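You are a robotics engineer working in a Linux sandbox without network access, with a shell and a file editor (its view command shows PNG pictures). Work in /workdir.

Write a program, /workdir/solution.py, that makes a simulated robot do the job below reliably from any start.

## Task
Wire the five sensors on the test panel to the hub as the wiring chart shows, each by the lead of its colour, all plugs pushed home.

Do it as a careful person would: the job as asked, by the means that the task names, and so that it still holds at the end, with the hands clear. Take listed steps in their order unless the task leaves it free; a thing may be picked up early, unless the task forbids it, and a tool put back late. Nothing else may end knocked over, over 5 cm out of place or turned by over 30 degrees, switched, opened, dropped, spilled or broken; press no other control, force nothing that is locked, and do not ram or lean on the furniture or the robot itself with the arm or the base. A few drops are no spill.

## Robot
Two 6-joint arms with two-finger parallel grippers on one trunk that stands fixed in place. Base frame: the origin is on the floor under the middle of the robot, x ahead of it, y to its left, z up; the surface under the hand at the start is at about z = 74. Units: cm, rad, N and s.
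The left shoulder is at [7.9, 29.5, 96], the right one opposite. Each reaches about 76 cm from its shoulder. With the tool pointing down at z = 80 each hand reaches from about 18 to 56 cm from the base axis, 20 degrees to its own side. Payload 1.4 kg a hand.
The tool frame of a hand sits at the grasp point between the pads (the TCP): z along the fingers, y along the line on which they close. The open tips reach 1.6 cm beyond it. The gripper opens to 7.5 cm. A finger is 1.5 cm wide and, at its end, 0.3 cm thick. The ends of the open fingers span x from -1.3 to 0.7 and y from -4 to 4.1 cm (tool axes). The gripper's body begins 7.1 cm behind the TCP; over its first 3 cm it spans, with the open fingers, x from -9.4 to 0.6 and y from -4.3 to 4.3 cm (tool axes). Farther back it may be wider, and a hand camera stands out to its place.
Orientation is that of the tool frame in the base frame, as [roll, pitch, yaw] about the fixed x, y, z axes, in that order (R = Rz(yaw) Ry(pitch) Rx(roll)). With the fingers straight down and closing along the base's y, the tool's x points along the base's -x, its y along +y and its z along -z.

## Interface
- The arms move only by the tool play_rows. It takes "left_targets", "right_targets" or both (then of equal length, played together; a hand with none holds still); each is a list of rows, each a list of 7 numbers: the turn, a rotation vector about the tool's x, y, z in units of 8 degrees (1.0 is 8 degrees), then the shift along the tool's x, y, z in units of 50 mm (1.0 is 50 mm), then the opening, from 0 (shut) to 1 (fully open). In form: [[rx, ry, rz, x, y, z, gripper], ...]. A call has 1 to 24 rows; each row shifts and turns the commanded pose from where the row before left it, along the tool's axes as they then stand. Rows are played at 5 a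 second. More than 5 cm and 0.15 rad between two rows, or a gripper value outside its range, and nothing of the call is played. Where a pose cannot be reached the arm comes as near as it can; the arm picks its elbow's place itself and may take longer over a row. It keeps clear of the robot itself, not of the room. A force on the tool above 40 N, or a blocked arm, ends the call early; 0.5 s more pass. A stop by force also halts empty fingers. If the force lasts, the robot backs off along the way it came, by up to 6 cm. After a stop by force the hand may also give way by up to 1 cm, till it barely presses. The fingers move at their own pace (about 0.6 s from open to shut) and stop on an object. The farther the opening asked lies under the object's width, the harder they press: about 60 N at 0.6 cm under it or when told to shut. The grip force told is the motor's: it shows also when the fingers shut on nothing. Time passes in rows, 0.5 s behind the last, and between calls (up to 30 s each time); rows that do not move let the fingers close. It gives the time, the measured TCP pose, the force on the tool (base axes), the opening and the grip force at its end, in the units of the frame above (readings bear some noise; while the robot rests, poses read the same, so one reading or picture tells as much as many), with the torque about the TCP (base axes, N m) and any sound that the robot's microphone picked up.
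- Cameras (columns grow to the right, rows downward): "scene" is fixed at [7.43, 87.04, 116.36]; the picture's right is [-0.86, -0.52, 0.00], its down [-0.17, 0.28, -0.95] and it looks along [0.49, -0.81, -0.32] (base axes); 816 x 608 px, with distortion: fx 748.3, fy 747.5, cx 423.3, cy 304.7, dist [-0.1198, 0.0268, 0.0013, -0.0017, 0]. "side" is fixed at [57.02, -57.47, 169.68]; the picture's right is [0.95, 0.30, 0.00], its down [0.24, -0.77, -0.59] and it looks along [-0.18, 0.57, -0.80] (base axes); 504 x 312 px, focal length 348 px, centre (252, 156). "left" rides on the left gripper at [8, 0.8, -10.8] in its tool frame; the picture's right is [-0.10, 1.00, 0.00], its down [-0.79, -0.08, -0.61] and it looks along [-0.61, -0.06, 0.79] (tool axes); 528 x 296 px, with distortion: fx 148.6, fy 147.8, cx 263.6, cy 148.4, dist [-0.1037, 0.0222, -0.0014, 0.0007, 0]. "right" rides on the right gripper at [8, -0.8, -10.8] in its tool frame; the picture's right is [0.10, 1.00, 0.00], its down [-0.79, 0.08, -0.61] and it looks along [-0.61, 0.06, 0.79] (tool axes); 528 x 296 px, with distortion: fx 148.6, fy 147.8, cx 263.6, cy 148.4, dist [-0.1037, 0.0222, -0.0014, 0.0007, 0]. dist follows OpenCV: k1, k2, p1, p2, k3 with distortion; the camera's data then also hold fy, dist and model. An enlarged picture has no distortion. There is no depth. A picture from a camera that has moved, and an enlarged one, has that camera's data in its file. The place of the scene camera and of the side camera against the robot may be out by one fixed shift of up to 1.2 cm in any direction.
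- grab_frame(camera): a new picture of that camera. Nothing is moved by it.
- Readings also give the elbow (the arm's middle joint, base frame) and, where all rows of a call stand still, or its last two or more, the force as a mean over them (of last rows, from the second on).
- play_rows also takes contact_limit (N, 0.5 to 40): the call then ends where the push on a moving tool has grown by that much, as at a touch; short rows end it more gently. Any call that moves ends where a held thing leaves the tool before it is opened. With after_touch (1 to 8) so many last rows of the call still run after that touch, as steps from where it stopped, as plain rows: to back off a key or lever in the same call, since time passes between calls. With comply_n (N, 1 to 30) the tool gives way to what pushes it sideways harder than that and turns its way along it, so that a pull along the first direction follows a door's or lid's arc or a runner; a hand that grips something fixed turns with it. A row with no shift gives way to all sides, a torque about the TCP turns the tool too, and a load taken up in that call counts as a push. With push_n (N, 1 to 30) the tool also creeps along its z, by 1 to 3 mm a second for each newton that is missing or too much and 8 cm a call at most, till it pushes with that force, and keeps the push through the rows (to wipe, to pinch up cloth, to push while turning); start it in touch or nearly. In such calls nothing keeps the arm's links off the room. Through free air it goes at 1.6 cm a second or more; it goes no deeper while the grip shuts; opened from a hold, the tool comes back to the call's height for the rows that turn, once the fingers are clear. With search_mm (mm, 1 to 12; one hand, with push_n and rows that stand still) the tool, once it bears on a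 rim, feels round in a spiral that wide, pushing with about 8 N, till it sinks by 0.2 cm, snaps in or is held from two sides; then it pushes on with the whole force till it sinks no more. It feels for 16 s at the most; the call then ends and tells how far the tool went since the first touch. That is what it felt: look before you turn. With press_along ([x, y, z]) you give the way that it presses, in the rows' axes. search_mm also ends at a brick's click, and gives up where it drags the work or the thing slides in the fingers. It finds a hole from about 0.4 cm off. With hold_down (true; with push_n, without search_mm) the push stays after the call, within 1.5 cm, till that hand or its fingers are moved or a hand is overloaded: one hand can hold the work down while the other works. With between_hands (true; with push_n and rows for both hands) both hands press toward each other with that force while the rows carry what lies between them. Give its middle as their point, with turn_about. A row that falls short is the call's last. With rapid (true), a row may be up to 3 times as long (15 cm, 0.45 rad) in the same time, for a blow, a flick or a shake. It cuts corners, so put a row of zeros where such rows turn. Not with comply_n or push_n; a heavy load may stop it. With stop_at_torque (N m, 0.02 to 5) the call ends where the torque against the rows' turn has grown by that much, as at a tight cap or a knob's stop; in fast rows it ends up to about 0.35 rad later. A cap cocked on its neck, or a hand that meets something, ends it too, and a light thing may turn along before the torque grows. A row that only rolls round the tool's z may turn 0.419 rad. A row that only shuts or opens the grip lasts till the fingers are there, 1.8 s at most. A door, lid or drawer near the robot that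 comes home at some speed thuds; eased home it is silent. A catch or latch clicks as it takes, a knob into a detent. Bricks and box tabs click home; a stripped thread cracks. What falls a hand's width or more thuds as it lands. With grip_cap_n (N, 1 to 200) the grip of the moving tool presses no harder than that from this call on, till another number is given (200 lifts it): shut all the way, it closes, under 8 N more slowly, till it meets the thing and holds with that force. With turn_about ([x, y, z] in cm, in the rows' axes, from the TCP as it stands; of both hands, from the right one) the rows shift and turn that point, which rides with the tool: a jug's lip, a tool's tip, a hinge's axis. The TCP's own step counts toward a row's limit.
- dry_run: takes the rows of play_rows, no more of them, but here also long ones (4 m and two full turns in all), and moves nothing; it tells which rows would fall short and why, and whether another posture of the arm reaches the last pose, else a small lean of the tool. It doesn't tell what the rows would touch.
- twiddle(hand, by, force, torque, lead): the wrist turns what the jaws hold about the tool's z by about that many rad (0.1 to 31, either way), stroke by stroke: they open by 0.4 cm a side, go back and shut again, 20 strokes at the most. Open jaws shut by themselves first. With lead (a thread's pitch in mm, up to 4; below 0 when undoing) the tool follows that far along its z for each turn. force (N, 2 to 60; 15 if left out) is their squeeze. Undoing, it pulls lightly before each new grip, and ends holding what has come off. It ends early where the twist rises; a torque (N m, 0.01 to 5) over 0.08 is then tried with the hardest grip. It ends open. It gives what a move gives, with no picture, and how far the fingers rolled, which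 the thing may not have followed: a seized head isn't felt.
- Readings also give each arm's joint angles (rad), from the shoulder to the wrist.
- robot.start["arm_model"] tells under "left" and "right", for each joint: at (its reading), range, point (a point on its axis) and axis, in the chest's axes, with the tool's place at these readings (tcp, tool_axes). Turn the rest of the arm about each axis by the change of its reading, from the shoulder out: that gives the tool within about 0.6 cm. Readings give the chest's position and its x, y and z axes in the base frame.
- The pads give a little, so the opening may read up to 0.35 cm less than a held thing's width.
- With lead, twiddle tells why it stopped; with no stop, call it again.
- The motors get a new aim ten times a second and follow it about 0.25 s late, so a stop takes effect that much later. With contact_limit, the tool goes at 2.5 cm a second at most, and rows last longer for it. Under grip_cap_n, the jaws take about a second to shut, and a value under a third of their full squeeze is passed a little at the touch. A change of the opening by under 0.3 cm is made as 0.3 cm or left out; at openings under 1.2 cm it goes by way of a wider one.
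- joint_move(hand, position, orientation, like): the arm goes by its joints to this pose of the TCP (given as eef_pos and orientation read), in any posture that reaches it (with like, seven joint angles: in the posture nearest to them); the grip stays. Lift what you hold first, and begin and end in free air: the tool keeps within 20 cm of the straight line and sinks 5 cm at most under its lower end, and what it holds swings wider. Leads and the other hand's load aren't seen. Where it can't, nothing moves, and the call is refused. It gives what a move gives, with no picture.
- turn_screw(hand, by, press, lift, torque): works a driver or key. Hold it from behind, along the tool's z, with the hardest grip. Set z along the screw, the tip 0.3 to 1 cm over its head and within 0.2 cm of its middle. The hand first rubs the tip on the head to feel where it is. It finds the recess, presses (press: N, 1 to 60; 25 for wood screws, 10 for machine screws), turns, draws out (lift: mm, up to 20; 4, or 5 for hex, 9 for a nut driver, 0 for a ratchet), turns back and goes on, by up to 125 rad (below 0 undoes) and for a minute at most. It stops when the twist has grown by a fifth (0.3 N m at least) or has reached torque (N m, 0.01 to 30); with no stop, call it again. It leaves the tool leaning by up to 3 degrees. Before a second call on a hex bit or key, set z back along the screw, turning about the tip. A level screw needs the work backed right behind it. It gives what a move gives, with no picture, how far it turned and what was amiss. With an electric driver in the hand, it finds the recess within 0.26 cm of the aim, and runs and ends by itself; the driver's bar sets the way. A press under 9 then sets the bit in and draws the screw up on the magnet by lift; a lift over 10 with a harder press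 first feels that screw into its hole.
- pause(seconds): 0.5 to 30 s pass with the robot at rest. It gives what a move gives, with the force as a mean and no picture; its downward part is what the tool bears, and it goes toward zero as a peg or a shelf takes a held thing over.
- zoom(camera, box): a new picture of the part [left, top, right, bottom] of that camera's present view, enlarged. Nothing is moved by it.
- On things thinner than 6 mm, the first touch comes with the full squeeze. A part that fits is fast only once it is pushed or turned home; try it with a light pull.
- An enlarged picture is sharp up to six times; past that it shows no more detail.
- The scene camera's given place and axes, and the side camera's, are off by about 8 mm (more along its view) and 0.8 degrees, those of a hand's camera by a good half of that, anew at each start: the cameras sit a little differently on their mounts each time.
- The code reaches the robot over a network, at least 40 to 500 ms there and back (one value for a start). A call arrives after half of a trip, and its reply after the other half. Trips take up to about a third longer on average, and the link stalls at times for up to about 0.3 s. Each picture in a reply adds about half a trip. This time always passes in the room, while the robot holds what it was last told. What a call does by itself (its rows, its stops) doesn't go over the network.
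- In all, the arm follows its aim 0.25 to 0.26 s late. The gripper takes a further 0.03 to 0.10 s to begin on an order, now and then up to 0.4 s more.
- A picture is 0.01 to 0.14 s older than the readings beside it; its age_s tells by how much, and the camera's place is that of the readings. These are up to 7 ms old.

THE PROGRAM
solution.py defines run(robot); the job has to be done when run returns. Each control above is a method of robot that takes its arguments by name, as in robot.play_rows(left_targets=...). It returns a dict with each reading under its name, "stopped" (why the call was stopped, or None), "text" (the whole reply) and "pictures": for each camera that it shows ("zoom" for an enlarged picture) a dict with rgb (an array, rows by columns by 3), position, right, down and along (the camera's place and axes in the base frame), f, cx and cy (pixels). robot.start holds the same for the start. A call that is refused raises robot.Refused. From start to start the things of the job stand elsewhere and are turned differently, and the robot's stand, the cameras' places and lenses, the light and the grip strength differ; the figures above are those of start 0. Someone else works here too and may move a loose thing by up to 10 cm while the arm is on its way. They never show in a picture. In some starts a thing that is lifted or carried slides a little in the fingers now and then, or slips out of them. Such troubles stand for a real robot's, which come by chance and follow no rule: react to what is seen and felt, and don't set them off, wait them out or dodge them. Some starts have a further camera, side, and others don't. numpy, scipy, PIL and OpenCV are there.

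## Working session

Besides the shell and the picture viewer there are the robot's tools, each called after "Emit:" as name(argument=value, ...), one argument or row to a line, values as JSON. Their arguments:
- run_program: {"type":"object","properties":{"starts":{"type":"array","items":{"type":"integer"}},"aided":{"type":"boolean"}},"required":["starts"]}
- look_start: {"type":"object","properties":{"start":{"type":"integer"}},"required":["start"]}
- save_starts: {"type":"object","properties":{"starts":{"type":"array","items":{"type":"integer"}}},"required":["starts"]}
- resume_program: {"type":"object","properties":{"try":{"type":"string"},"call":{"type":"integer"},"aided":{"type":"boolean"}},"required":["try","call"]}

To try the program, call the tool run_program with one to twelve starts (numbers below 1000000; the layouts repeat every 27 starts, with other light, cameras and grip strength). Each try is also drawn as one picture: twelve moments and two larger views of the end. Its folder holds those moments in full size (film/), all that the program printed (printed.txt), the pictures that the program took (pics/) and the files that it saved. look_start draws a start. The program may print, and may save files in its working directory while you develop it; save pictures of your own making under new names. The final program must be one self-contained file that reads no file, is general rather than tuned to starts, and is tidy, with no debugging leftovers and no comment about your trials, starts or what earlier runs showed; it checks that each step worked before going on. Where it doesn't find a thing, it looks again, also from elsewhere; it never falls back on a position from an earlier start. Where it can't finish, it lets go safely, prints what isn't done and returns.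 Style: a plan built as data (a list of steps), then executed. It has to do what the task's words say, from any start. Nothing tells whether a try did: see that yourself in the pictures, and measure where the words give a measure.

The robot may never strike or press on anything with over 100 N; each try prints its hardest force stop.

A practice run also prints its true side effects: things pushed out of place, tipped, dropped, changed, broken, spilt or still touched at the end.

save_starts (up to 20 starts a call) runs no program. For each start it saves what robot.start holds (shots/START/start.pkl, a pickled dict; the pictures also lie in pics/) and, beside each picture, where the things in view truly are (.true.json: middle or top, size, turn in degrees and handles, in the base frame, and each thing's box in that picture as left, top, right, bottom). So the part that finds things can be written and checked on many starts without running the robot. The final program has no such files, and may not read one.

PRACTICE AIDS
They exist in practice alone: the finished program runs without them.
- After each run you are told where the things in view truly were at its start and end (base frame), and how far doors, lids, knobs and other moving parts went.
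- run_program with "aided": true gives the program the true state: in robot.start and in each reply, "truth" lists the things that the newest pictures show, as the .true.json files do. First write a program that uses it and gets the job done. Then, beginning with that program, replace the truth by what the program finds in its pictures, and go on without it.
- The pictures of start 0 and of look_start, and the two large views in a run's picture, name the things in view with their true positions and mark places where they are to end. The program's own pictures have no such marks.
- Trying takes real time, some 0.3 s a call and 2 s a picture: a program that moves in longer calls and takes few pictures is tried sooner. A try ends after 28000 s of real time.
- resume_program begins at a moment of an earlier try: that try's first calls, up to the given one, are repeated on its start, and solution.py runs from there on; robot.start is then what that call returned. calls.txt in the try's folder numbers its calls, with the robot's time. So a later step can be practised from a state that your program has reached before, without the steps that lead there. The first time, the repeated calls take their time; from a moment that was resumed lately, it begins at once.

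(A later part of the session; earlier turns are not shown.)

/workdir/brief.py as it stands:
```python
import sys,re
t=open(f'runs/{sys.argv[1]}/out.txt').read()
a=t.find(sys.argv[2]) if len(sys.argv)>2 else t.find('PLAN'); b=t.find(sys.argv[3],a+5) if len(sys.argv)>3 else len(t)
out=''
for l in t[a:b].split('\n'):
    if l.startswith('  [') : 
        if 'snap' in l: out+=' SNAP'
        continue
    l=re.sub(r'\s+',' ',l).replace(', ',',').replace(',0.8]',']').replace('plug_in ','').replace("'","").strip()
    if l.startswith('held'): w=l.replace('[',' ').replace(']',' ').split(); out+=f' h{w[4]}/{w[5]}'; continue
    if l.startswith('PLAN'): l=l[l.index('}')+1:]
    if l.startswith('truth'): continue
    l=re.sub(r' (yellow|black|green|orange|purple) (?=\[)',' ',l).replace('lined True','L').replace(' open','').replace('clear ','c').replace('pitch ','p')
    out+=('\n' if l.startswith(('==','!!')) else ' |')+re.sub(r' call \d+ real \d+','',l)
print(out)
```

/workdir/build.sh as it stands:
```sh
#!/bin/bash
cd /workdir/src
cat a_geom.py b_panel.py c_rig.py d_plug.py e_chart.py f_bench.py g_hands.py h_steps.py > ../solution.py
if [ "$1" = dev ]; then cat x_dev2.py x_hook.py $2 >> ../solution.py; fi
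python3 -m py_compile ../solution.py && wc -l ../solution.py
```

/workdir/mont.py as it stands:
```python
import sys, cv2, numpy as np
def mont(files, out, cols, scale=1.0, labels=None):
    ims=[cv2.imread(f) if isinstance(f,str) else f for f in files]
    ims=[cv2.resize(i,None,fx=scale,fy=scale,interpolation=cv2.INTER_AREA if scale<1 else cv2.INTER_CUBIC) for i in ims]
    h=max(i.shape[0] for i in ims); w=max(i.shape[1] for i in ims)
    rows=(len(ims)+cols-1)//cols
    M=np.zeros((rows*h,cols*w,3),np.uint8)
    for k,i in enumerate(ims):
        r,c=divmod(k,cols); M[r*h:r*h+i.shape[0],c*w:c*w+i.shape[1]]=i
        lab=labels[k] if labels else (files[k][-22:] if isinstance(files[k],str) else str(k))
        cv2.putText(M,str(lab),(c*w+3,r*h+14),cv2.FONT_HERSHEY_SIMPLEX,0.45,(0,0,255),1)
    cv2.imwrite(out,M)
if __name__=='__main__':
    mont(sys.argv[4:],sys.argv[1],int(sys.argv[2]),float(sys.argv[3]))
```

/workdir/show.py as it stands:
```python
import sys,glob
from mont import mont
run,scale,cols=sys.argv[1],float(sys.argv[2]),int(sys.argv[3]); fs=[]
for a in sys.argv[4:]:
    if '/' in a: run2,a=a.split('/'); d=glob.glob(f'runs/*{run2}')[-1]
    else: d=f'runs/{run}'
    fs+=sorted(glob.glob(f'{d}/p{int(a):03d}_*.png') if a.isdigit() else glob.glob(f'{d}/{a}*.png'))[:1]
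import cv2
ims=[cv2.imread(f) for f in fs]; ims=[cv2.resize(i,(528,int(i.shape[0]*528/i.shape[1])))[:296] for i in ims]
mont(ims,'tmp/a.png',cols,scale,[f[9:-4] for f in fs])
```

```bash
cd /workdir && python3 show.py 022_start214 1.0 3 179 184 189 191 193 207 022_start303/169 022_start303/171 022_start303/173 && ls runs/022_start303/ | grep -E '^p1(69|7[0-3])' | grep png
```

```text
p169_look_down.png
p170_sightings.png
p171_size_up.png
p172_size_up.png
p173_size_up.png
```

View /workdir/tmp/a.png

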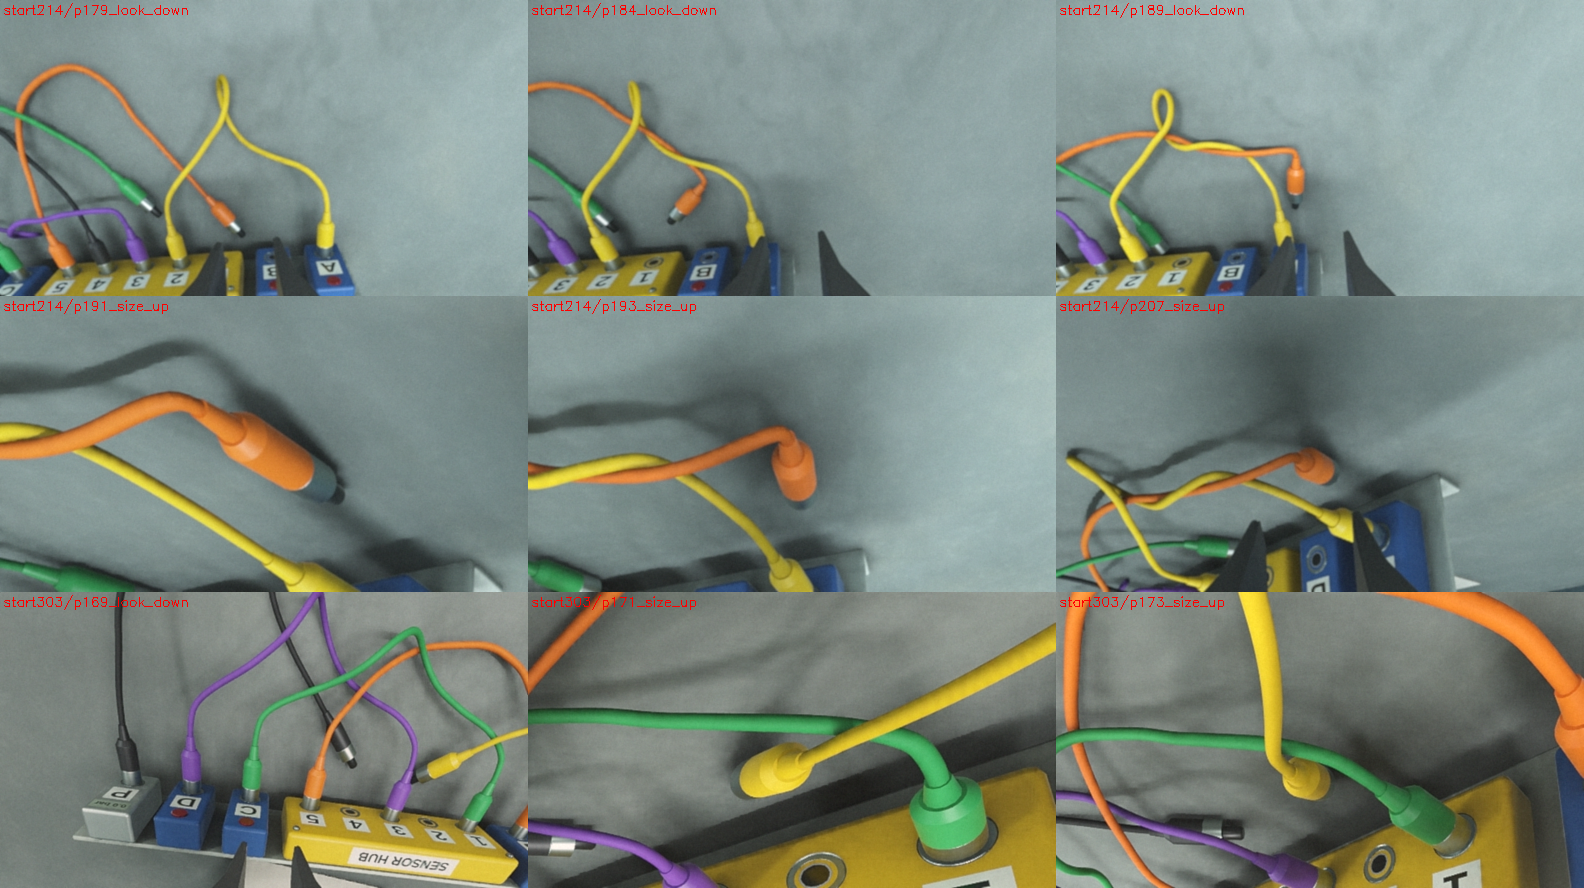

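```bash
cd /workdir && grep -l "slipped" runs/*/out.txt; for s in 241 307; do grep -B9 "FAILED the green plug slipped" runs/022_start$s/out.txt | cut -c1-200; done; for s in 241 300 304; do echo "--- $s"; python3 brief.py 022_start$s '== inspect' | sed 's/ h-\?[0-9.]*\/[0-9.]*//g; s/|depth [0-9]* [0-9A-Z] [a-z]* -\?0\.[012][0-9]* //g; s/|depth [0-9]* [0-9A-Z] [a-z]* -\?0\.0 //g; s/|NO SIGHT [0-9]* //g' | cut -c1-480; done
```

```text
runs/022_start241/out.txt
runs/022_start307/out.txt
  [556 t=789.9 play_rows l n=6 ] [37.8, 16.81, 82.13] F=[-0.5, 1.5, -0.5] gap=2.97  ['stops so far: 7']
   placed 215 green [ 0.   -0.36  0.08] pitch 6 clear 0.65  None
  [559 t=792.0 play_rows l n=3 ] [38.14, 16.08, 77.44] F=[-0.2, 0.4, 0.6] gap=2.97  ['stops so far: 7']
  [560 t=794.6 play_rows l n=12 {'contact_limit': 5}] [38.6, 15.89, 75.73] F=[0.4, -0.9, 0.1] gap=2.97 stopped in row 10 (left hand): the force on the tool changed by as much as was asked; the command
  [561 t=796.8 play_rows l n=7 {'contact_limit': 8}] [38.77, 15.84, 75.67] F=[0.0, -0.2, 0.1] gap=2.97 stopped in row 7 (left hand): the force on the tool changed by as much as was asked; the commande
  [562 t=798.2 play_rows l n=3 ] [38.76, 15.78, 75.65] F=[-0.05, -0.37, 1.19] gap=0.13  ['stops so far: 7']
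  [563 t=799.6 play_rows l n=4 ] [37.97, 16.58, 78.36] F=[1.0, -0.9, -1.4] gap=0.11  ['stops so far: 7']
   took left [16] open 3.0 [-1.16  0.   -0.21] pitch -2
  [564 t=801.5 play_rows l n=6 ] [38.93, 18.91, 82.41] F=[-0.6, 0.7, -0.6] gap=0.0  ['stops so far: 7']
!! FAILED the green plug slipped out of the fingers
  [473 t=701.7 play_rows l n=19 ] [29.56, -16.81, 84.2] F=[1.0, -0.9, 0.2] gap=2.99  ['stops so far: 6']
  [475 t=703.6 play_rows l n=5 ] [40.06, -12.08, 83.74] F=[-1.8, 0.7, 0.0] gap=2.99  ['stops so far: 6']
   placed 187 green [-0.05 -0.16  0.5 ] pitch -13 clear 0.61  None
  [478 t=705.9 play_rows l n=3 ] [39.92, -11.57, 78.95] F=[-2.8, 2.1, 0.1] gap=2.99  ['stops so far: 6']
  [479 t=709.3 play_rows l n=14 {'contact_limit': 5}] [40.11, -11.32, 76.14] F=[-1.3, 2.4, -0.1] gap=2.99 stopped in row 13 (left hand): the force on the tool changed by as much as was asked; the comm
  [480 t=710.8 play_rows l n=3 ] [40.17, -11.32, 76.17] F=[0.13, -0.06, 0.05] gap=1.46  ['stops so far: 6']
  [481 t=712.3 play_rows l n=4 ] [39.92, -11.28, 78.07] F=[0.4, -0.7, -0.4] gap=1.46  ['stops so far: 6']
   took left [10] open 3.0 [0.11 0.   0.4 ] pitch -13
  [482 t=715.7 play_rows l n=19 ] [40.99, -2.1, 86.99] F=[-1.8, 0.1, -0.1] gap=0.0 stopped in row 14 (left hand): the force on the tool passed its limit at 40 N (the readings are from after the stop);
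!! FAILED the green plug slipped out of the fingers
--- 241

== inspect 0 |depth 187 4 black None |depth 188 C green None |depth 190 4 black None |depth 190 C green None |depth 191 4 black None |depth 191 C green None |depth 192 4 black None |depth 192 C green None | [(plug_in,green,C,1),(plug_in,black,4,1)]
== green C 1 0 |saw 193 [([-6.4,-14.4],-76)] |placed 197 [ 0.27 -0.1 0. ] p0 c0.43 None |took right [0] 0.0 [-0.48 0. -0.06] p-1 |L 0.08 [-1.87 -0.17 -0.15] |lined False 0.25 [-2.44 -0.16 -0.36] |lined False -0.1 [-2.35 -0.35 -0.62]
!! FAILED the green plug did not snap into C |put ([-8.0,23.0],35)
== green C 1 1 |saw 211 [([-7.9,20.9],30)] |placed 215 [ 0. -0.36 0.08] p6 c0.65 None |took left [16] 3.0 [-1.16 0. -0.21] p-2
!! FAILED the green plug slipped out of the fingers
== green C 1 2 |saw 218 [([-6.2,19.5],19)] |placed 222 [ 0.07 -0.3 0.09] p4 c0.52 None |took left [24] 3.0 [-0.37 0. -0.48] p-0 |put ([-8.0,23.0],35) |saw 223 [([-7.7,18.0],8)] |placed 227 [ 0.25 -0.18 0. ] p0 c0.48 None
!! FAILED the fingers closed to 1.6 cm on the green plug
== green C 1 3 |saw 228 [([-8.7,18.0],16)] |placed 232 [-0.66 -0.15 0.03] p3 c0.53 None |took left [24] 3.0 [-0.34 0. -0.41] p-0 |put ([-8.0,23.0],35) |saw 233 [([-7.3,16.7],-15)] |placed 237 [-0.43 0.12 1.82] p7 c0.57 RAISED None |took left [5] 0.0 [-0.3 -0.12 0.24] p-0 |put ([-8.0,23.0],35) |saw 238 [([-8.5,22.7],22)] |placed 242 [ 0.11 -0.21 0.05] p4 c0.69 None |took right [0] 3.0 [-0.28 0. -0. ] p-0 |L 0.08 [-1.82 0.06 0.08] SNAP
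== black 4 1 0 |saw 247 [([-8.1,-5.9],53)] |placed 252 [-0.07 -0.2 0. ] p0 c0.52 None |took right [24] 3.0 [-0.35 0. -0.09] p-0 |put ([-11.0,23.0],0) |saw 253 [([-11.5,25.5],8)] |placed 257 [ 0.15 -0.14 0.23] p-6 c0.49 None |took left [0] 3.0 [-0.35 0. 0.13] p-0 |L 0.08 [-1.52 -0.01 -0.05] |L 0.25 [-1.67 -0.1 0.42] SNAP
== inspect 0 |depth 268 D purple None |depth 269 P black None |depth 270 P black None |depth 270 D purple None |depth 271 P black None |depth 271 D purple None |depth 272 P black None |depth 272 D purple None | [(plug_in,purple,D,1),(plug_in,black,P,1)]
== purple D 1 0 |saw 279 [([-6.8,16.2],1)] |placed 283 [ 0.15 -0.26 0.32] p-8 c0.57 None
!! FAILED the fingers stopped 2.0 cm short of the purple plug
== purple D 1 1 |saw 284 [([-6.3,16.2],6)] |placed 288 [ 0.11 -0.14 0.29] p-7 c0.51 None
!! FAILED the fingers closed to 0.0 cm on the purple plug
== purple D 1 2 |saw 289 [([-5.7,16.2],5)] |placed 293 [ 0.06 -0.24 0. ] p0 c0.60 None
!! FAILED the fingers stopped 3.3 cm short of the purple plug
== purple D 1 3 |saw 294 [([-5.9,16.1],6)] |placed 298 [ 0.19 -0.12 0. ] p0 c0.61 None
!! FAILED the fingers closed to 0.0 cm on the purple plug
== purple D 1 4 |saw 299 [([-5.3,16.3],2)] |placed 303 [-0.05 -0.16 0.04] p3 c0.50 None
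!! FAILED the fingers closed to 0.0 cm on the purple plug
== purple D 1 5 |END calls 823 real 2831 |
--- 300

== inspect 0 |depth 151 C green None |depth 152 P black None |depth 153 P black None |depth 153 C green None | [(plug_in,green,C,1),(plug_in,black,P,1)]
== green C 1 0 |saw 154 [([-4.7,-9.8],-41)] |placed 158 [ 0.18 -0.23 0. ] p0 c0.37 None
!! FAILED the fingers stopped 1.1 cm short of the green plug
== green C 1 1 |saw 159 [([-5.0,-9.9],-42)] |placed 163 [ 0.06 -0.12 0. ] p0 c0.70 None |took left [21] 2.7 [-0.69 0.93 -0.06] p0 |put ([-8.0,23.0],0) |saw 164 [([-7.8,21.2],50)] |placed 168 [-0.13 -0.1 0.25] p-6 c0.66 None |took left [0] 0.0 [-0.25 0. 0.15] p-0 |L 0.08 [-1.73 -0.14 0. ] SNAP
== black P 1 0 |saw 195 [([-3.2,-17.6],-27)] |placed 199 [0.37 0.32 0. ] p0 c0.51 None
!! FAILED the fingers stopped 2.5 cm short of the black plug
== black P 1 1 |saw 218 [([-2.9,-17.6],-28)] |placed 225 [0.19 0.08 0. ] p0 c0.46 None |took left [5] 3.0 [-0.28 -0.11 -0.07] p-0 |put ([-8.0,23.0,0.7],0) |saw 230 [([-9.7,20.3],72)] |placed 235 [-0.13 -0.24 0. ] p0 c0.49 None |took left [0] 0.0 [-0.34 0. -0.07] p-0 |put ([-8.0,23.0],0) |saw 236 [([-8.8,21.0],41)] |placed 242 [ 0.12 -0.12 0. ] p0 c0.46 None |took left [0] 0.0 [-0.38 0. -0.07] p-0 |put ([-8.0,23.0],0) |saw 243 [([-9.3,20.8],38)]
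!! FAILED no arm can bring the black plug to P
== black P 1 2 |saw 249 [([-9.3,20.9],37)] |placed 254 [ 0.12 -0.2 0. ] p0 c0.43 None |took left [0] 0.0 [-0.24 0. -0.07] p-0 |put ([-8.0,23.0],0) |saw 255 [([-8.6,21.2],36)] |placed 262 [ 0.12 -0.16 0. ] p0 c0.40 None |took left [0] 0.0 [-0.29 0. -0.07] p-0 |put ([-8.0,23.0],0) |saw 263 [([-8.5,21.1],36)] |placed 269 [ 0.18 -0.08 0. ] p0 c0.40 None |took left [0] 0.0 [-0.22 0. -0.07] p-0 |put ([-8.0,23.0],0) |saw 270 [([-8.4,21.4],37)]
!! FAILED no arm can bring the black plug to P
== black P 1 3 |saw 274 [([-8.4,21.3],37)] |placed 279 [ 0.17 -0.08 0. ] p0 c0.39 None |took left [0] 0.0 [-0.32 0. -0.07] p-0 |put ([-8.0,23.0],0) |saw 283 [([-8.6,21.1],32)] |placed 287 [ 0.25 -0.16 0. ] p0 c0.43 None |took left [0] 0.0 [-0.32 0. -0.07] p-0 |put ([-8.0,23.0],0) |saw 293 [([-8.3,21.4],32)] |placed 297 [ 0.25 -0.16 0. ] p0 c0.39 None |took left [0] 0.0 [-0.39 0. -0.07] p-0 |put ([-8.0,23.0],0) |saw 302 [([-8.3,21.5],32)]
!! FAILED no arm can bring the black plug to P
== black P 1 4 |saw 306 [([-8.3,21.5],32)] |placed 310 [ 0.25 -0.28 0. ] p0 c0.39 None |took left [0] 0.0 [-0.26 0. -0.07] p-0 |put ([-8.0,23.0],0) |saw 314 [([-8.4,21.4],32)] |placed 318 [ 0.19 -0.24 0. ] p0 c0.39 None |took left [0] 0.0 [-0.32 0. -0.07] p-0 |put ([-8.0,23.0],0) |saw 323 [([-8.2,21.3],30)] |placed 327 [ 0.12 -0.2 0. ] p0 c0.40 None |took left [0] 0.0 [-0.34 0. -0.07] p-0 |put ([-8.0,23.0],0) |saw 332 [([-8.1,21.6],31)]
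!! FAILED no arm can bring the black plug to P
== black P 1 5 |saw 336 [([-8.1,21.6],33)] |placed 340 [ 0.19 -0.24 0. ] p0 c0.41 None |took left [0] 0.0 [-0.35 0. -0.07] p-0 |put ([-8.0,23.0],0) |saw 345 [([-8.4,21.7],31)] |placed 349 [ 0.17 -0.29 0. ] p0 c0.40 None |took left [0] 0.0 [-0.35 0. -0.07] p-0 |put ([-8.0,23.0],0) |saw 352 [([-8.5,21.5],32)] |placed 356 [ 0.19 -0.28 0. ] p0 c0.39 None |took left [0] 0.0 [-0.41 0. -0.07] p-0 |put ([-8.0,23.0],0) |saw 362 [([-8.1,21.5],30)]
!! FAILED no arm can bring the black plug to P
== inspect 0 |depth 368 D purple None |depth 368 5 orange None |depth 369 D purple None |depth 369 5 orange None | [(plug_in,orange,5,1),(plug_in,purple,D,1),(plug_in,black,P,1)]
== orange 5 1 0 |saw 372 [([-6.7,18.3],165)] |placed 377 [-0.19 0.65 0.78] p-21 c0.73 None |took left [11] 0.0 [0.21 0. 0.19] p0 |put ([-11.0,30.5,0.7],-70) |saw 378 [([-14.7,26.2],-68)] |placed 382 [0.12 0.24 0. ] p0 c0.65 None |took left [0] 2.5 [-0.26 0. -0.07] p-0 |L 0.08 [-1.83 0. -0.04] SNAP
== purple D 1 0 |saw 397 [([-4.5,20.3],-5)] |placed 401 [-0.32 -0.14 0.52] p-12 c0.71 None
!! FAILED the fingers closed to 1.4 cm on the purple plug
== purple D 1 1 |END calls 967 real 3220 |
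--- 304

== inspect 0 |depth 172 4 black None |depth 173 5 orange None |depth 175 4 black None |depth 175 5 orange None |depth 176 4 black None |depth 176 5 orange None |depth 177 4 black None |depth 177 5 orange None | [(plug_in,orange,5,1),(plug_in,black,4,1)]
== orange 5 1 0 |saw 178 [([-7.0,2.0],-29)] |placed 182 [0.19 0.12 0. ] p0 c0.59 None |took right [24] 3.0 [-0.31 0. -0.1 ] p-0 |put ([-11.0,23.0],-2) |saw 183 [([-10.3,21.3],92)] |placed 187 [0.25 0.04 0.5 ] p-12 c0.68 None |took right [0] 3.0 [-0.61 0. 0.3 ] p0 |L 0.08 [-1.64 -0.03 0.09] SNAP
== black 4 1 0 |saw 201 [([-8.1,-9.1],37)] |placed 207 [0.06 0.04 0. ] p0 c0.55 None |took right [16] 3.0 [-0.36 0. -0.07] p-0 |put ([-11.0,23.0],-2) |saw 208 [([-11.6,26.8],-22)] |placed 212 [0.12 0.04 0. ] p0 c0.47 None |took left [0] 3.0 [ 0. 0. -0.07] p-0 |put ([-11.0,23.0,0.7],-2) |saw 213 [([-10.9,23.0],-24)] |placed 217 [ 0.12 -0.08 0. ] p0 c0.44 None |took left [0] 3.0 [-0.04 0. -0.07] p0 |put ([-11.0,23.0],-2) |saw 218 [([-11.0,23.0],-23)]
!! FAILED no arm can bring the black plug to 4
== black 4 1 1 |saw 220 [([-11.0,23.0],-24)] |placed 224 [ 0.2 -0.1 0. ] p0 c0.43 None |took left [0] 3.0 [-0.02 0. -0.07] p0 |put ([-11.0,23.0,0.7],-2) |saw 225 [([-11.0,23.1],-19)] |placed 229 [ 0.12 -0.12 0. ] p0 c0.46 None |took left [0] 3.0 [-0.01 0. -0.07] p0 |put ([-11.0,23.0],-2) |saw 230 [([-10.9,23.0],-21)] |placed 234 [ 0.18 -0.12 0. ] p0 c0.46 None |took left [0] 3.0 [ 0.19 0. -0.07] p0 |put ([-11.0,23.0],-2) |saw 235 [([-11.0,23.1],-20)]
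!! FAILED no arm can bring the black plug to 4
== black 4 1 2 |saw 237 [([-11.0,23.1],-20)] |placed 241 [ 0.18 -0.12 0. ] p0 c0.46 None |took left [0] 3.0 [-0.19 0. -0.07] p0 |put ([-11.0,23.0],-2) |saw 242 [([-11.2,23.3],-19)] |placed 246 [ 0.18 -0.16 0. ] p0 c0.47 None |took left [0] 3.0 [ 0.05 0. -0.07] p0 |put ([-11.0,23.0],-2) |saw 247 [([-11.0,23.1],-19)] |placed 251 [ 0.12 -0.12 0. ] p0 c0.45 None |took left [0] 3.0 [-0.03 0. -0.07] p-0 |put ([-11.0,23.0],-2) |saw 252 [([-11.0,23.1],-18)]
!! FAILED no arm can bring the black plug to 4
== black 4 1 3 |saw 254 [([-11.0,23.1],-18)] |placed 258 [ 0.12 -0.12 0. ] p0 c0.46 None |took left [0] 3.0 [ 0.04 0. -0.07] p0 |put ([-11.0,23.0],-2) |saw 259 [([-11.2,23.1],-18)] |placed 263 [ 0.12 -0.12 0. ] p0 c0.46 None |took left [0] 3.0 [-0.13 0. -0.07] p0 |put ([-11.0,23.0],-2) |saw 264 [([-11.0,23.2],-15)] |placed 268 [ 0.12 -0.16 0. ] p0 c0.45 None |took left [0] 3.0 [-0.07 0. -0.07] p-0 |put ([-11.0,23.0,0.7],-2) |saw 269 [([-11.1,23.1],-16)]
!! FAILED no arm can bring the black plug to 4
== black 4 1 4 |saw 271 [([-11.1,23.1],-16)] |placed 275 [ 0.12 -0.08 0. ] p0 c0.46 None |took left [0] 3.0 [-0.09 0. -0.07] p-0 |put ([-11.0,23.0],-2) |saw 276 [([-10.9,23.0],-18)] |placed 280 [ 0.18 -0.08 0. ] p0 c0.45 None |took left [0] 3.0 [ 0.02 0. -0.07] p0 |put ([-11.0,23.0,0.7],-2) |saw 281 [([-10.9,23.0],-18)] |placed 285 [ 0.06 -0.16 0. ] p0 c0.46 None |took left [0] 3.0 [ 0.15 0. -0.07] p0 |put ([-11.0,23.0],-2) |saw 286 [([-10.9,23.0],-18)]
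!! FAILED no arm can bring the black plug to 4
== black 4 1 5 |saw 288 [([-10.8,23.0],-18)] |placed 292 [ 0.06 -0.12 0. ] p0 c0.45 None |took left [0] 3.0 [-0.23 0. -0.07] p0 |put ([-11.0,23.0],-2) |saw 293 [([-10.9,23.0],-18)] |placed 297 [ 0.06 -0.16 0. ] p0 c0.46 None |took left [0] 3.0 [-0.05 0. -0.07] p0 |put ([-11.0,23.0],-2) |saw 298 [([-10.9,23.1],-17)] |placed 302 [ 0.12 -0.08 0. ] p0 c0.46 None |took left [0] 3.0 [ 0.09 0. -0.07] p0 |put ([-11.0,23.0],-2) |saw 303 [([-10.9,23.1],-16)]
!! FAILED no arm can bring the black plug to 4
== inspect 0 |depth 308 P black None |depth 309 P black None |depth 310 P black None |depth 311 P black None | [(plug_in,black,4,1),(plug_in,black,P,1)]
== black 4 1 0 |saw 314 [([-15.2,-3.9],-89),([-15.2,-5.2],90)] |saw 319 [([-15.1,-4.1],-88),([-11.1,23.1],-15)] |placed 325 [ 0.18 -0.08 0. ] p0 c0.59 None |took left [16] 2.3 [ 0.02 0. -0.07] p0 |put ([-11.0,23.0],-2) |saw 326 [([-11.1,23.0],-15)] |saw 329 [([-11.3,22.9],-16),([-19.7,4.3],-47)] |placed 335 [ 0.12 -0.08 0. ] p0 c0.47 None |took left [0] 3.0 [-0.09 0. -0.07] p-0 |put ([-11.0,23.0],-2) |saw 336 [([-11.0,23.3],-13)] |saw 339 [([-11.2,23.2],-12)] |placed 344 [ 0.
!! FAILED no arm can bring the black plug to 4
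== black 4 1 1 |END calls 950 real 2784 |
```

```bash
cd /workdir && ./build.sh dev
```

```text
1664 ../solution.py
```

Emit:
run_program(
  starts=[309,310,311,312,313,314,315,316,317,318,319,320],
)

```text
start 309: the program ran to its end; ended at 525 s after 405 calls; force stops 0; side effects: none; picture: runs/023_start309/film.png
truly, at the start (base frame, cm): yellow lead middle [33.6, 3.4, 74.3]; yellow plug middle [44.0, 1.2, 74.7], turned -117.0 degrees; yellow plug middle [41.5, -3.8, 74.7], turned -117.0 degrees; orange lead middle [33.0, -22.8, 74.3]; orange plug middle [43.5, -24.8, 74.7], turned -117.0 degrees; orange plug middle [41.0, -29.8, 74.7], turned -117.0 degrees; green lead middle [32.3, 22.0, 74.3]; green plug middle [39.8, 29.1, 74.7], turned -64.0 degrees; green plug middle [43.2, 24.2, 74.7], turned -66.0 degrees; purple lead middle [32.2, 18.0, 74.5]; purple plug middle [42.5, 18.7, 74.8], turned -101.0 degrees; purple plug middle [42.2, 14.2, 74.7], turned -98.0 degrees; black lead middle [32.8, -14.1, 74.3]; black plug middle [43.1, -11.5, 74.7], turned -90.0 degrees; black plug middle [43.1, -17.1, 74.7], turned -90.0 degrees
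truly, at the end (base frame, cm): yellow lead middle [39.2, 12.9, 76.8]; yellow plug middle [47.6, 6.3, 78.0], turned -90.0 degrees; yellow plug middle [47.6, 20.5, 78.1], turned -89.0 degrees; orange lead middle [39.0, 4.9, 76.4]; orange plug middle [47.6, 15.5, 78.0], turned -89.0 degrees; orange plug middle [47.6, -5.1, 78.0], turned -90.0 degrees; green lead middle [39.7, -0.2, 77.4]; green plug middle [47.6, -10.5, 78.0], turned -90.0 degrees; green plug middle [47.6, 10.1, 78.0], turned -89.0 degrees; purple lead middle [39.5, -6.7, 76.8]; purple plug middle [47.6, -15.5, 78.0], turned -90.0 degrees; purple plug middle [47.6, 2.5, 78.0], turned -89.0 degrees; black lead middle [38.6, -11.0, 76.5]; black plug middle [47.6, -1.3, 78.0], turned -89.0 degrees; black plug middle [47.5, -20.5, 78.0], turned -90.0 degrees

start 310: the program ran to its end; ended at 499 s after 382 calls; force stops 0; side effects: none; picture: runs/023_start310/film.png
truly, at the start (base frame, cm): yellow lead middle [34.8, -11.9, 74.3]; yellow plug middle [44.6, -7.9, 74.7], turned -83.0 degrees; yellow plug middle [45.4, -13.4, 74.7], turned -83.0 degrees; orange lead middle [42.1, -36.8, 74.3]; orange plug middle [52.3, -39.9, 74.7], turned -122.0 degrees; orange plug middle [49.4, -44.6, 74.7], turned -122.0 degrees; green lead middle [30.7, 19.3, 74.3]; green plug middle [41.3, 18.9, 74.7], turned -107.0 degrees; green plug middle [39.7, 13.6, 74.7], turned -107.0 degrees; purple lead middle [31.3, 1.4, 74.3]; purple plug middle [40.9, 6.2, 74.7], turned -79.0 degrees; purple plug middle [42.0, 0.7, 74.7], turned -79.0 degrees; black lead middle [31.6, -24.1, 74.3]; black plug middle [41.6, -20.6, 74.7], turned -85.0 degrees; black plug middle [42.1, -26.2, 74.7],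 turned -85.0 degrees; wiring chart middle [73.5, -22.2, 87.3], turned -83.0 degrees
truly, at the end (base frame, cm): yellow lead middle [39.2, 3.0, 76.7]; yellow plug middle [47.6, -3.7, 78.0], turned -90.0 degrees; yellow plug middle [47.6, 10.5, 78.0], turned -89.0 degrees; orange lead middle [39.0, -5.0, 76.5]; orange plug middle [47.6, 5.5, 78.0], turned -89.0 degrees; orange plug middle [47.6, -15.1, 78.0], turned -90.0 degrees; green lead middle [39.7, -10.2, 77.5]; green plug middle [47.5, -20.5, 78.0], turned -90.0 degrees; green plug middle [47.6, 0.1, 78.0], turned -90.0 degrees; purple lead middle [39.4, -16.7, 76.9]; purple plug middle [47.5, -25.5, 78.1], turned -90.0 degrees; purple plug middle [47.6, -7.5, 78.0], turned -89.0 degrees; black lead middle [38.6, -21.0, 76.5]; black plug middle [47.6, -11.3, 78.0], turned -90.0 degrees; black plug middle [47.5, -30.5, 78.0], turned -90.0 degrees

start 311: the program ran to its end; ended at 625 s after 404 calls; force stops 0; side effects: none; picture: runs/023_start311/film.png
truly, at the start (base frame, cm): yellow lead middle [30.8, 4.1, 74.3]; yellow plug middle [41.4, 4.6, 74.7], turned -103.0 degrees; yellow plug middle [40.2, -0.9, 74.7], turned -103.0 degrees; orange lead middle [29.4, -27.8, 74.3]; orange plug middle [39.9, -25.5, 74.7], turned -93.0 degrees; orange plug middle [39.6, -31.1, 74.7], turned -93.0 degrees; green lead middle [32.9, 23.0, 74.3]; green plug middle [43.1, 25.9, 74.7], turned -89.0 degrees; green plug middle [43.2, 20.3, 74.7], turned -89.0 degrees; purple lead middle [28.6, 14.0, 74.3]; purple plug middle [39.0, 16.0, 74.7], turned -94.0 degrees; purple plug middle [38.6, 10.4, 74.7], turned -94.0 degrees; black lead middle [32.4, -18.4, 74.3]; black plug middle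 [42.0, -13.6, 74.7], turned -78.0 degrees; black plug middle [43.1, -19.1, 74.7], turned -78.0 degrees
truly, at the end (base frame, cm): yellow lead middle [39.2, 12.9, 76.8]; yellow plug middle [47.6, 6.3, 78.0], turned -89.0 degrees; yellow plug middle [47.6, 20.5, 78.1], turned -89.0 degrees; orange lead middle [39.0, 4.9, 76.5]; orange plug middle [47.6, 15.5, 78.0], turned -89.0 degrees; orange plug middle [47.6, -5.1, 78.0], turned -90.0 degrees; green lead middle [39.7, -0.2, 77.4]; green plug middle [47.6, -10.5, 78.0], turned -90.0 degrees; green plug middle [47.6, 10.1, 78.0], turned -89.0 degrees; purple lead middle [39.4, -6.7, 76.8]; purple plug middle [47.6, -15.5, 78.0], turned -90.0 degrees; purple plug middle [47.6, 2.5, 78.0], turned -90.0 degrees; black lead middle [38.6, -11.0, 76.4]; black plug middle [47.6, -1.3, 78.0], turned -90.0 degrees; black plug middle [47.5, -20.5, 78.0], turned -91.0 degrees

start 312: the program ran to its end; ended at 545 s after 468 calls; force stops 0; side effects: none; picture: runs/023_start312/film.png
truly, at the start (base frame, cm): yellow lead middle [40.9, 7.9, 74.3]; yellow plug middle [51.6, 9.6, 74.7], turned -99.0 degrees; yellow plug middle [50.7, 4.1, 74.7], turned -99.0 degrees; orange lead middle [34.0, -22.8, 74.3]; orange plug middle [44.5, -20.9, 74.7], turned -95.0 degrees; orange plug middle [44.0, -26.5, 74.7], turned -95.0 degrees; green lead middle [45.2, 32.8, 74.3]; green plug middle [52.7, 40.4, 74.7], turned -60.0 degrees; green plug middle [55.5, 35.5, 74.7], turned -60.0 degrees; purple lead middle [34.7, 19.0, 74.3]; purple plug middle [45.1, 16.9, 74.7], turned -116.0 degrees; purple plug middle [42.7, 11.9, 74.7], turned -116.0 degrees; black lead middle [39.6, -6.6, 74.3];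 black plug middle [50.3, -5.7, 74.7], turned -100.0 degrees; black plug middle [49.3, -11.2, 74.7], turned -100.0 degrees
truly, at the end (base frame, cm): yellow lead middle [44.2, 17.8, 76.8]; yellow plug middle [52.6, 11.3, 78.1], turned -89.0 degrees; yellow plug middle [52.5, 25.4, 78.1], turned -88.0 degrees; orange lead middle [43.9, 9.9, 76.5]; orange plug middle [52.5, 20.4, 78.0], turned -88.0 degrees; orange plug middle [52.6, -0.1, 78.0], turned -91.0 degrees; green lead middle [44.7, 4.7, 77.4]; green plug middle [52.6, -5.5, 78.0], turned -89.0 degrees; green plug middle [52.6, 15.0, 78.0], turned -88.0 degrees; purple lead middle [44.6, -1.7, 76.8]; purple plug middle [52.6, -10.5, 78.0], turned -90.0 degrees; purple plug middle [52.6, 7.5, 78.0], turned -89.0 degrees; black lead middle [43.6, -6.0, 76.5]; black plug middle [52.6, 3.7, 78.0], turned -90.0 degrees; black plug middle [52.6, -15.5, 78.0], turned -90.0 degrees
plug_in yellow A 1 - the yellow plug did not snap into A

start 313: the program ran to its end; ended at 544 s after 406 calls; force stops 0; side effects: none; picture: runs/023_start313/film.png
truly, at the start (base frame, cm): yellow lead middle [36.3, -14.0, 74.3]; yellow plug middle [46.8, -11.9, 74.7], turned -93.0 degrees; yellow plug middle [46.4, -17.5, 74.7], turned -93.0 degrees; orange lead middle [52.0, -46.9, 74.3]; orange plug middle [62.5, -45.2, 74.7], turned -96.0 degrees; orange plug middle [61.9, -50.8, 74.7], turned -96.0 degrees; green lead middle [36.9, 16.2, 74.3]; green plug middle [47.5, 17.5, 74.7], turned -98.0 degrees; green plug middle [46.7, 12.0, 74.7], turned -98.0 degrees; purple lead middle [40.3, 7.2, 74.3]; purple plug middle [50.6, 4.5, 74.7], turned -120.0 degrees; purple plug middle [47.9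, -0.3, 74.7], turned -120.0 degrees; black lead middle [33.2, -27.8, 74.3]; black plug middle [43.1, -24.0, 74.7], turned -84.0 degrees; black plug middle [43.7, -29.6, 74.7], turned -84.0 degrees
truly, at the end (base frame, cm): yellow lead middle [44.2, -2.0, 76.8]; yellow plug middle [52.6, -8.7, 78.0], turned -90.0 degrees; yellow plug middle [52.6, 5.5, 78.0], turned -90.0 degrees; orange lead middle [43.9, -10.0, 76.6]; orange plug middle [52.6, 0.5, 78.0], turned -89.0 degrees; orange plug middle [52.6, -20.1, 78.1], turned -91.0 degrees; green lead middle [44.7, -15.1, 77.5]; green plug middle [52.5, -25.5, 78.0], turned -90.0 degrees; green plug middle [52.6, -4.9, 78.0], turned -90.0 degrees; purple lead middle [44.4, -21.6, 76.8]; purple plug middle [52.5, -30.5, 78.0], turned -90.0 degrees; purple plug middle [52.6, -12.5, 78.0], turned -90.0 degrees; black lead middle [43.5, -26.0, 76.6]; black plug middle [52.6, -16.3, 78.0], turned -89.0 degrees; black plug middle [52.5, -35.5, 78.1], turned -90.0 degrees
calibrate right - the right camera does not show its fingertips clearly

start 314: the program ran to its end; ended at 620 s after 412 calls; force stops 0; side effects: none; picture: runs/023_start314/film.png
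truly, at the start (base frame, cm): yellow lead middle [38.3, 5.6, 74.3]; yellow plug middle [48.6, 8.4, 74.7], turned -90.0 degrees; yellow plug middle [48.6, 2.8, 74.7], turned -90.0 degrees; orange lead middle [40.0, -19.3, 74.3]; orange plug middle [50.2, -16.2, 74.7], turned -88.0 degrees; orange plug middle [50.3, -21.8, 74.7], turned -88.0 degrees; green lead middle [35.1, 30.2, 74.3]; green plug middle [45.5, 32.3, 74.7], turned -94.0 degrees; green plug middle [45.2, 26.7, 74.7], turned -94.0 degrees; purple lead middle [32.1, 18.7, 74.3]; purple plug middle [42.7, 17.3, 74.7], turned -112.0 degrees; purple plug middle [40.6, 12.2, 74.7], turned -112.0 degrees; black lead middle [39.1, -3.9, 74.3]; black plug middle [49.4, -1.2, 74.7], turned -90.0 degrees; black plug middle [49.4, -6.8, 74.7], turned -90.0 degrees
truly, at the end (base frame, cm): yellow lead middle [44.2, 18.0, 76.8]; yellow plug middle [52.6, 11.3, 78.0], turned -89.0 degrees; yellow plug middle [52.5, 25.5, 78.0], turned -90.0 degrees; orange lead middle [43.9, 9.9, 76.8]; orange plug middle [52.6, 20.5, 78.1], turned -89.0 degrees; orange plug middle [52.6, -0.1, 78.0], turned -90.0 degrees; green lead middle [44.7, 4.8, 77.6]; green plug middle [52.6, -5.5, 78.0], turned -90.0 degrees; green plug middle [52.6, 15.1, 78.0], turned -89.0 degrees; purple lead middle [44.5, -1.7, 76.9]; purple plug middle [52.6, -10.5, 78.1], turned -90.0 degrees; purple plug middle [52.6, 7.5, 78.0], turned -90.0 degrees; black lead middle [43.6, -6.0, 76.6]; black plug middle [52.6, 3.7, 78.0], turned -90.0 degrees; black plug middle [52.6, -15.5, 78.0], turned -90.0 degrees

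start 315: the program ran to its end; ended at 688 s after 450 calls; force stops 0; side effects: none; picture: runs/023_start315/film.png
truly, at the start (base frame, cm): yellow lead middle [39.7, -0.8, 74.5]; yellow plug middle [49.8, 1.8, 74.8], turned -91.0 degrees; yellow plug middle [50.2, -3.7, 74.7], turned -92.0 degrees; orange lead middle [38.1, -24.6, 74.3]; orange plug middle [48.7, -24.6, 74.7], turned -105.0 degrees; orange plug middle [47.3, -30.0, 74.7], turned -105.0 degrees; green lead middle [34.6, 32.6, 74.3]; green plug middle [44.7, 29.2, 74.7], turned -124.0 degrees; green plug middle [41.6, 24.6, 74.7], turned -124.0 degrees; purple lead middle [40.9, 5.2, 74.3]; purple plug middle [49.3, 11.8, 74.7], turned -66.0 degrees; purple plug middle [51.5, 6.7, 74.7], turned -67.0 degrees; black lead middle [41.4, -13.5, 74.3]; black plug middle [52.1, -13.7, 74.7], turned -106.0 degrees; black plug middle [50.5, -19.0, 74.7], turned -106.0 degrees
truly, at the end (base frame, cm): yellow lead middle [44.1, 12.8, 76.8]; yellow plug middle [52.6, 6.3, 78.0], turned -89.0 degrees; yellow plug middle [52.3, 20.4, 78.0], turned -88.0 degrees; orange lead middle [43.9, 4.8, 76.7]; orange plug middle [52.6, 15.4, 78.0], turned -88.0 degrees; orange plug middle [52.6, -5.1, 78.0], turned -90.0 degrees; green lead middle [44.7, -0.3, 77.5]; green plug middle [52.6, -10.5, 78.0], turned -89.0 degrees; green plug middle [52.6, 10.1, 78.0], turned -88.0 degrees; purple lead middle [44.5, -6.8, 76.8]; purple plug middle [52.6, -15.5, 78.0], turned -89.0 degrees; purple plug middle [52.6, 2.4, 78.0], turned -88.0 degrees; black lead middle [43.5, -11.2, 76.5]; black plug middle [52.6, -1.4, 78.0], turned -88.0 degrees; black plug middle [52.5, -20.5, 78.0],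 turned -90.0 degrees

start 316: the program ran to its end; ended at 575 s after 402 calls; force stops 0; side effects: none; picture: runs/023_start316/film.png
truly, at the start (base frame, cm): yellow lead middle [34.7, -4.1, 74.4]; yellow plug middle [45.6, -2.0, 74.8], turned -90.0 degrees; yellow plug middle [44.4, -7.1, 74.7], turned -89.0 degrees; orange lead middle [34.8, -34.8, 74.3]; orange plug middle [45.4, -33.4, 74.7], turned -98.0 degrees; orange plug middle [44.6, -39.0, 74.7], turned -98.0 degrees; green lead middle [36.6, 24.6, 74.3]; green plug middle [46.9, 21.7, 74.7], turned -121.0 degrees; green plug middle [44.0, 16.9, 74.7], turned -121.0 degrees; purple lead middle [34.3, -2.2, 74.6]; purple plug middle [36.9, 7.6, 74.7], turned -34.0 degrees; purple plug middle [43.7, 4.7, 74.7], turned -46.0 degrees; black lead middle [33.7, -15.6, 74.3]; black plug middle [44.2, -14.1, 74.7], turned -97.0 degrees; black plug middle [43.6, -19.7, 74.7], turned -97.0 degrees
truly, at the end (base frame, cm): yellow lead middle [44.2, 8.0, 76.8]; yellow plug middle [52.6, 1.3, 78.0], turned -90.0 degrees; yellow plug middle [52.6, 15.5, 78.0], turned -90.0 degrees; orange lead middle [43.9, 0.0, 76.8]; orange plug middle [52.6, 10.5, 78.0], turned -90.0 degrees; orange plug middle [52.6, -10.1, 78.0], turned -90.0 degrees; green lead middle [44.7, -5.1, 77.8]; green plug middle [52.6, -15.5, 78.1], turned -91.0 degrees; green plug middle [52.6, 5.1, 78.0], turned -89.0 degrees; purple lead middle [43.5, -11.3, 76.8]; purple plug middle [52.6, -20.5, 78.1], turned 90.0 degrees; purple plug middle [52.6, -2.5, 78.0], turned 90.0 degrees; black lead middle [43.6, -15.9, 76.5]; black plug middle [52.6, -6.3, 78.0], turned -90.0 degrees; black plug middle [52.5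, -25.5, 78.0], turned -90.0 degrees

start 317: the program ran to its end; ended at 507 s after 378 calls; force stops 0; side effects: none; picture: runs/023_start317/film.png
truly, at the start (base frame, cm): yellow lead middle [37.9, -4.5, 74.6]; yellow plug middle [46.8, -1.6, 74.9], turned 116.0 degrees; yellow plug middle [48.0, -7.0, 74.7], turned 69.0 degrees; orange lead middle [39.5, -26.6, 74.3]; orange plug middle [49.6, -30.0, 74.7], turned -123.0 degrees; orange plug middle [46.6, -34.6, 74.7], turned -123.0 degrees; green lead middle [33.8, 21.6, 74.3]; green plug middle [44.1, 24.2, 74.7], turned -91.0 degrees; green plug middle [44.0, 18.6, 74.7], turned -91.0 degrees; purple lead middle [39.5, 6.3, 74.3]; purple plug middle [49.7, 9.3, 74.7], turned -89.0 degrees; purple plug middle [49.9, 3.7, 74.7], turned -89.0 degrees; black lead middle [38.7, -16.6, 74.3]; black plug middle [48.9, -18.1, 74.7], turned -115.0 degrees; black plug middle [47.3, -23.6, 74.7], turned -117.0 degrees
truly, at the end (base frame, cm): yellow lead middle [44.1, 8.5, 77.5]; yellow plug middle [52.6, 15.5, 78.0], turned 90.0 degrees; yellow plug middle [52.6, 1.3, 78.0], turned 89.0 degrees; orange lead middle [44.0, 0.0, 76.6]; orange plug middle [52.6, 10.5, 78.0], turned -90.0 degrees; orange plug middle [52.6, -10.1, 78.0], turned -90.0 degrees; green lead middle [44.6, -5.2, 77.6]; green plug middle [52.6, -15.5, 78.0], turned -90.0 degrees; green plug middle [52.6, 5.1, 78.0], turned -90.0 degrees; purple lead middle [44.5, -11.6, 76.8]; purple plug middle [52.5, -20.5, 78.0], turned -90.0 degrees; purple plug middle [52.6, -2.5, 78.0], turned -90.0 degrees; black lead middle [43.6, -15.9, 76.5]; black plug middle [52.6, -6.3, 78.0], turned -90.0 degrees; black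 plug middle [52.5, -25.5, 78.0], turned -91.0 degrees

start 318: the program ran to its end; ended at 526 s after 422 calls; force stops 0; side effects: none; picture: runs/023_start318/film.png
truly, at the start (base frame, cm): yellow lead middle [31.6, 5.4, 74.3]; yellow plug middle [41.8, 2.4, 74.7], turned -121.0 degrees; yellow plug middle [38.9, -2.4, 74.7], turned -121.0 degrees; orange lead middle [38.8, -29.0, 74.3]; orange plug middle [49.2, -31.8, 74.7], turned -120.0 degrees; orange plug middle [46.3, -36.6, 74.7], turned -120.0 degrees; green lead middle [33.0, 35.1, 74.3]; green plug middle [43.7, 34.6, 74.7], turned -108.0 degrees; green plug middle [42.0, 29.3, 74.7], turned -108.0 degrees; purple lead middle [31.7, 16.6, 74.3]; purple plug middle [42.4, 16.7, 74.7], turned -104.0 degrees; purple plug middle [41.0, 11.3, 74.7], turned -104.0 degrees; black lead middle [32.7, -19.7, 74.3]; black plug middle [41.1, -13.2, 74.7], turned -67.0 degrees; black plug middle [43.3, -18.3, 74.7], turned -67.0 degrees
truly, at the end (base frame, cm): yellow lead middle [39.2, 13.0, 76.8]; yellow plug middle [47.6, 6.3, 78.0], turned -90.0 degrees; yellow plug middle [47.5, 20.5, 78.0], turned -90.0 degrees; orange lead middle [39.0, 4.9, 76.4]; orange plug middle [47.6, 15.5, 78.0], turned -89.0 degrees; orange plug middle [47.6, -5.1, 78.0], turned -90.0 degrees; green lead middle [39.7, -0.2, 77.4]; green plug middle [47.6, -10.5, 78.0], turned -90.0 degrees; green plug middle [47.6, 10.1, 78.0], turned -89.0 degrees; purple lead middle [39.4, -6.7, 76.7]; purple plug middle [47.6, -15.5, 78.0], turned -90.0 degrees; purple plug middle [47.6, 2.5, 78.0], turned -90.0 degrees; black lead middle [38.6, -11.0, 76.4]; black plug middle [47.6, -1.3, 78.0], turned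 -89.0 degrees; black plug middle [47.5, -20.5, 78.0], turned -90.0 degrees

start 319: the program ran to its end; ended at 610 s after 457 calls; force stops 0; side effects: none; picture: runs/023_start319/film.png
truly, at the start (base frame, cm): yellow lead middle [34.9, -9.9, 74.3]; yellow plug middle [45.3, -12.0, 74.7], turned -116.0 degrees; yellow plug middle [42.9, -17.0, 74.7], turned -116.0 degrees; orange lead middle [31.4, -37.8, 74.3]; orange plug middle [41.3, -33.8, 74.7], turned -83.0 degrees; orange plug middle [42.0, -39.3, 74.7], turned -83.0 degrees; green lead middle [54.4, 17.5, 74.3]; green plug middle [64.3, 21.3, 74.7], turned -84.0 degrees; green plug middle [64.9, 15.7, 74.7], turned -84.0 degrees; purple lead middle [35.3, -0.8, 74.3]; purple plug middle [44.5, 4.7, 74.7], turned -74.0 degrees; purple plug middle [46.0, -0.6, 74.7], turned -74.0 degrees; black lead middle [33.6, -22.9, 74.3]; black plug middle [44.1, -21.3, 74.7], turned -97.0 degrees; black plug middle [43.5, -26.9, 74.7], turned -97.0 degrees
truly, at the end (base frame, cm): yellow lead middle [39.2, -2.0, 76.8]; yellow plug middle [47.6, -8.7, 78.0], turned -90.0 degrees; yellow plug middle [47.6, 5.5, 78.0], turned -90.0 degrees; orange lead middle [38.9, -10.0, 76.5]; orange plug middle [47.6, 0.5, 78.0], turned -89.0 degrees; orange plug middle [47.6, -20.1, 78.0], turned -91.0 degrees; green lead middle [39.7, -15.1, 77.4]; green plug middle [47.5, -25.5, 78.0], turned -90.0 degrees; green plug middle [47.6, -4.9, 78.0], turned -90.0 degrees; purple lead middle [39.4, -21.7, 76.8]; purple plug middle [47.5, -30.5, 78.0], turned -90.0 degrees; purple plug middle [47.6, -12.5, 78.0], turned -89.0 degrees; black lead middle [38.6, -26.0, 76.5]; black plug middle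 [47.6, -16.3, 78.0], turned -90.0 degrees; black plug middle [47.5, -35.5, 78.0], turned -91.0 degrees
calibrate right - the right camera does not show its fingertips clearly

start 320: the program ran to its end; ended at 617 s after 391 calls; force stops 0; side effects: none; picture: runs/023_start320/film.png
truly, at the start (base frame, cm): yellow lead middle [33.6, -11.6, 74.3]; yellow plug middle [43.6, -7.9, 74.7], turned -85.0 degrees; yellow plug middle [44.1, -13.5, 74.7], turned -85.0 degrees; orange lead middle [31.1, -43.8, 74.3]; orange plug middle [38.8, -36.4, 74.7], turned -61.0 degrees; orange plug middle [41.5, -41.3, 74.7], turned -61.0 degrees; green lead middle [35.5, 11.5, 74.3]; green plug middle [43.3, 18.8, 74.7], turned -62.0 degrees; green plug middle [45.9, 13.8, 74.7], turned -62.0 degrees; purple lead middle [25.9, -3.7, 74.3]; purple plug middle [34.8, 2.2, 74.7], turned -72.0 degrees; purple plug middle [36.5, -3.1, 74.7], turned -72.0 degrees; black lead middle [35.6, -20.7, 74.3]; black plug middle [46.1, -19.0, 74.7], turned -96.0 degrees; black plug middle [45.6, -24.5, 74.7], turned -96.0 degrees; wiring chart middle [73.1, -21.4, 87.3], turned -82.0 degrees
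truly, at the end (base frame, cm): yellow lead middle [39.2, 3.0, 76.8]; yellow plug middle [47.6, -3.7, 78.0], turned -90.0 degrees; yellow plug middle [47.6, 10.5, 78.0], turned -90.0 degrees; orange lead middle [39.0, -5.0, 76.5]; orange plug middle [47.6, 5.5, 78.0], turned -90.0 degrees; orange plug middle [47.6, -15.1, 78.0], turned -90.0 degrees; green lead middle [39.7, -10.1, 77.5]; green plug middle [47.5, -20.5, 78.1], turned -90.0 degrees; green plug middle [47.7, 0.1, 78.0], turned -90.0 degrees; purple lead middle [39.4, -16.6, 76.9]; purple plug middle [47.4, -25.5, 78.0], turned -90.0 degrees; purple plug middle [47.6, -7.5, 78.0], turned -89.0 degrees; black lead middle [38.6, -21.0, 76.5]; black plug middle [47.6, -11.3, 78.0], turned -90.0 degrees; black plug middle [47.5, -30.5, 78.1], turned -90.0 degrees
calibrate right - the right camera does not show its fingertips clearly
```

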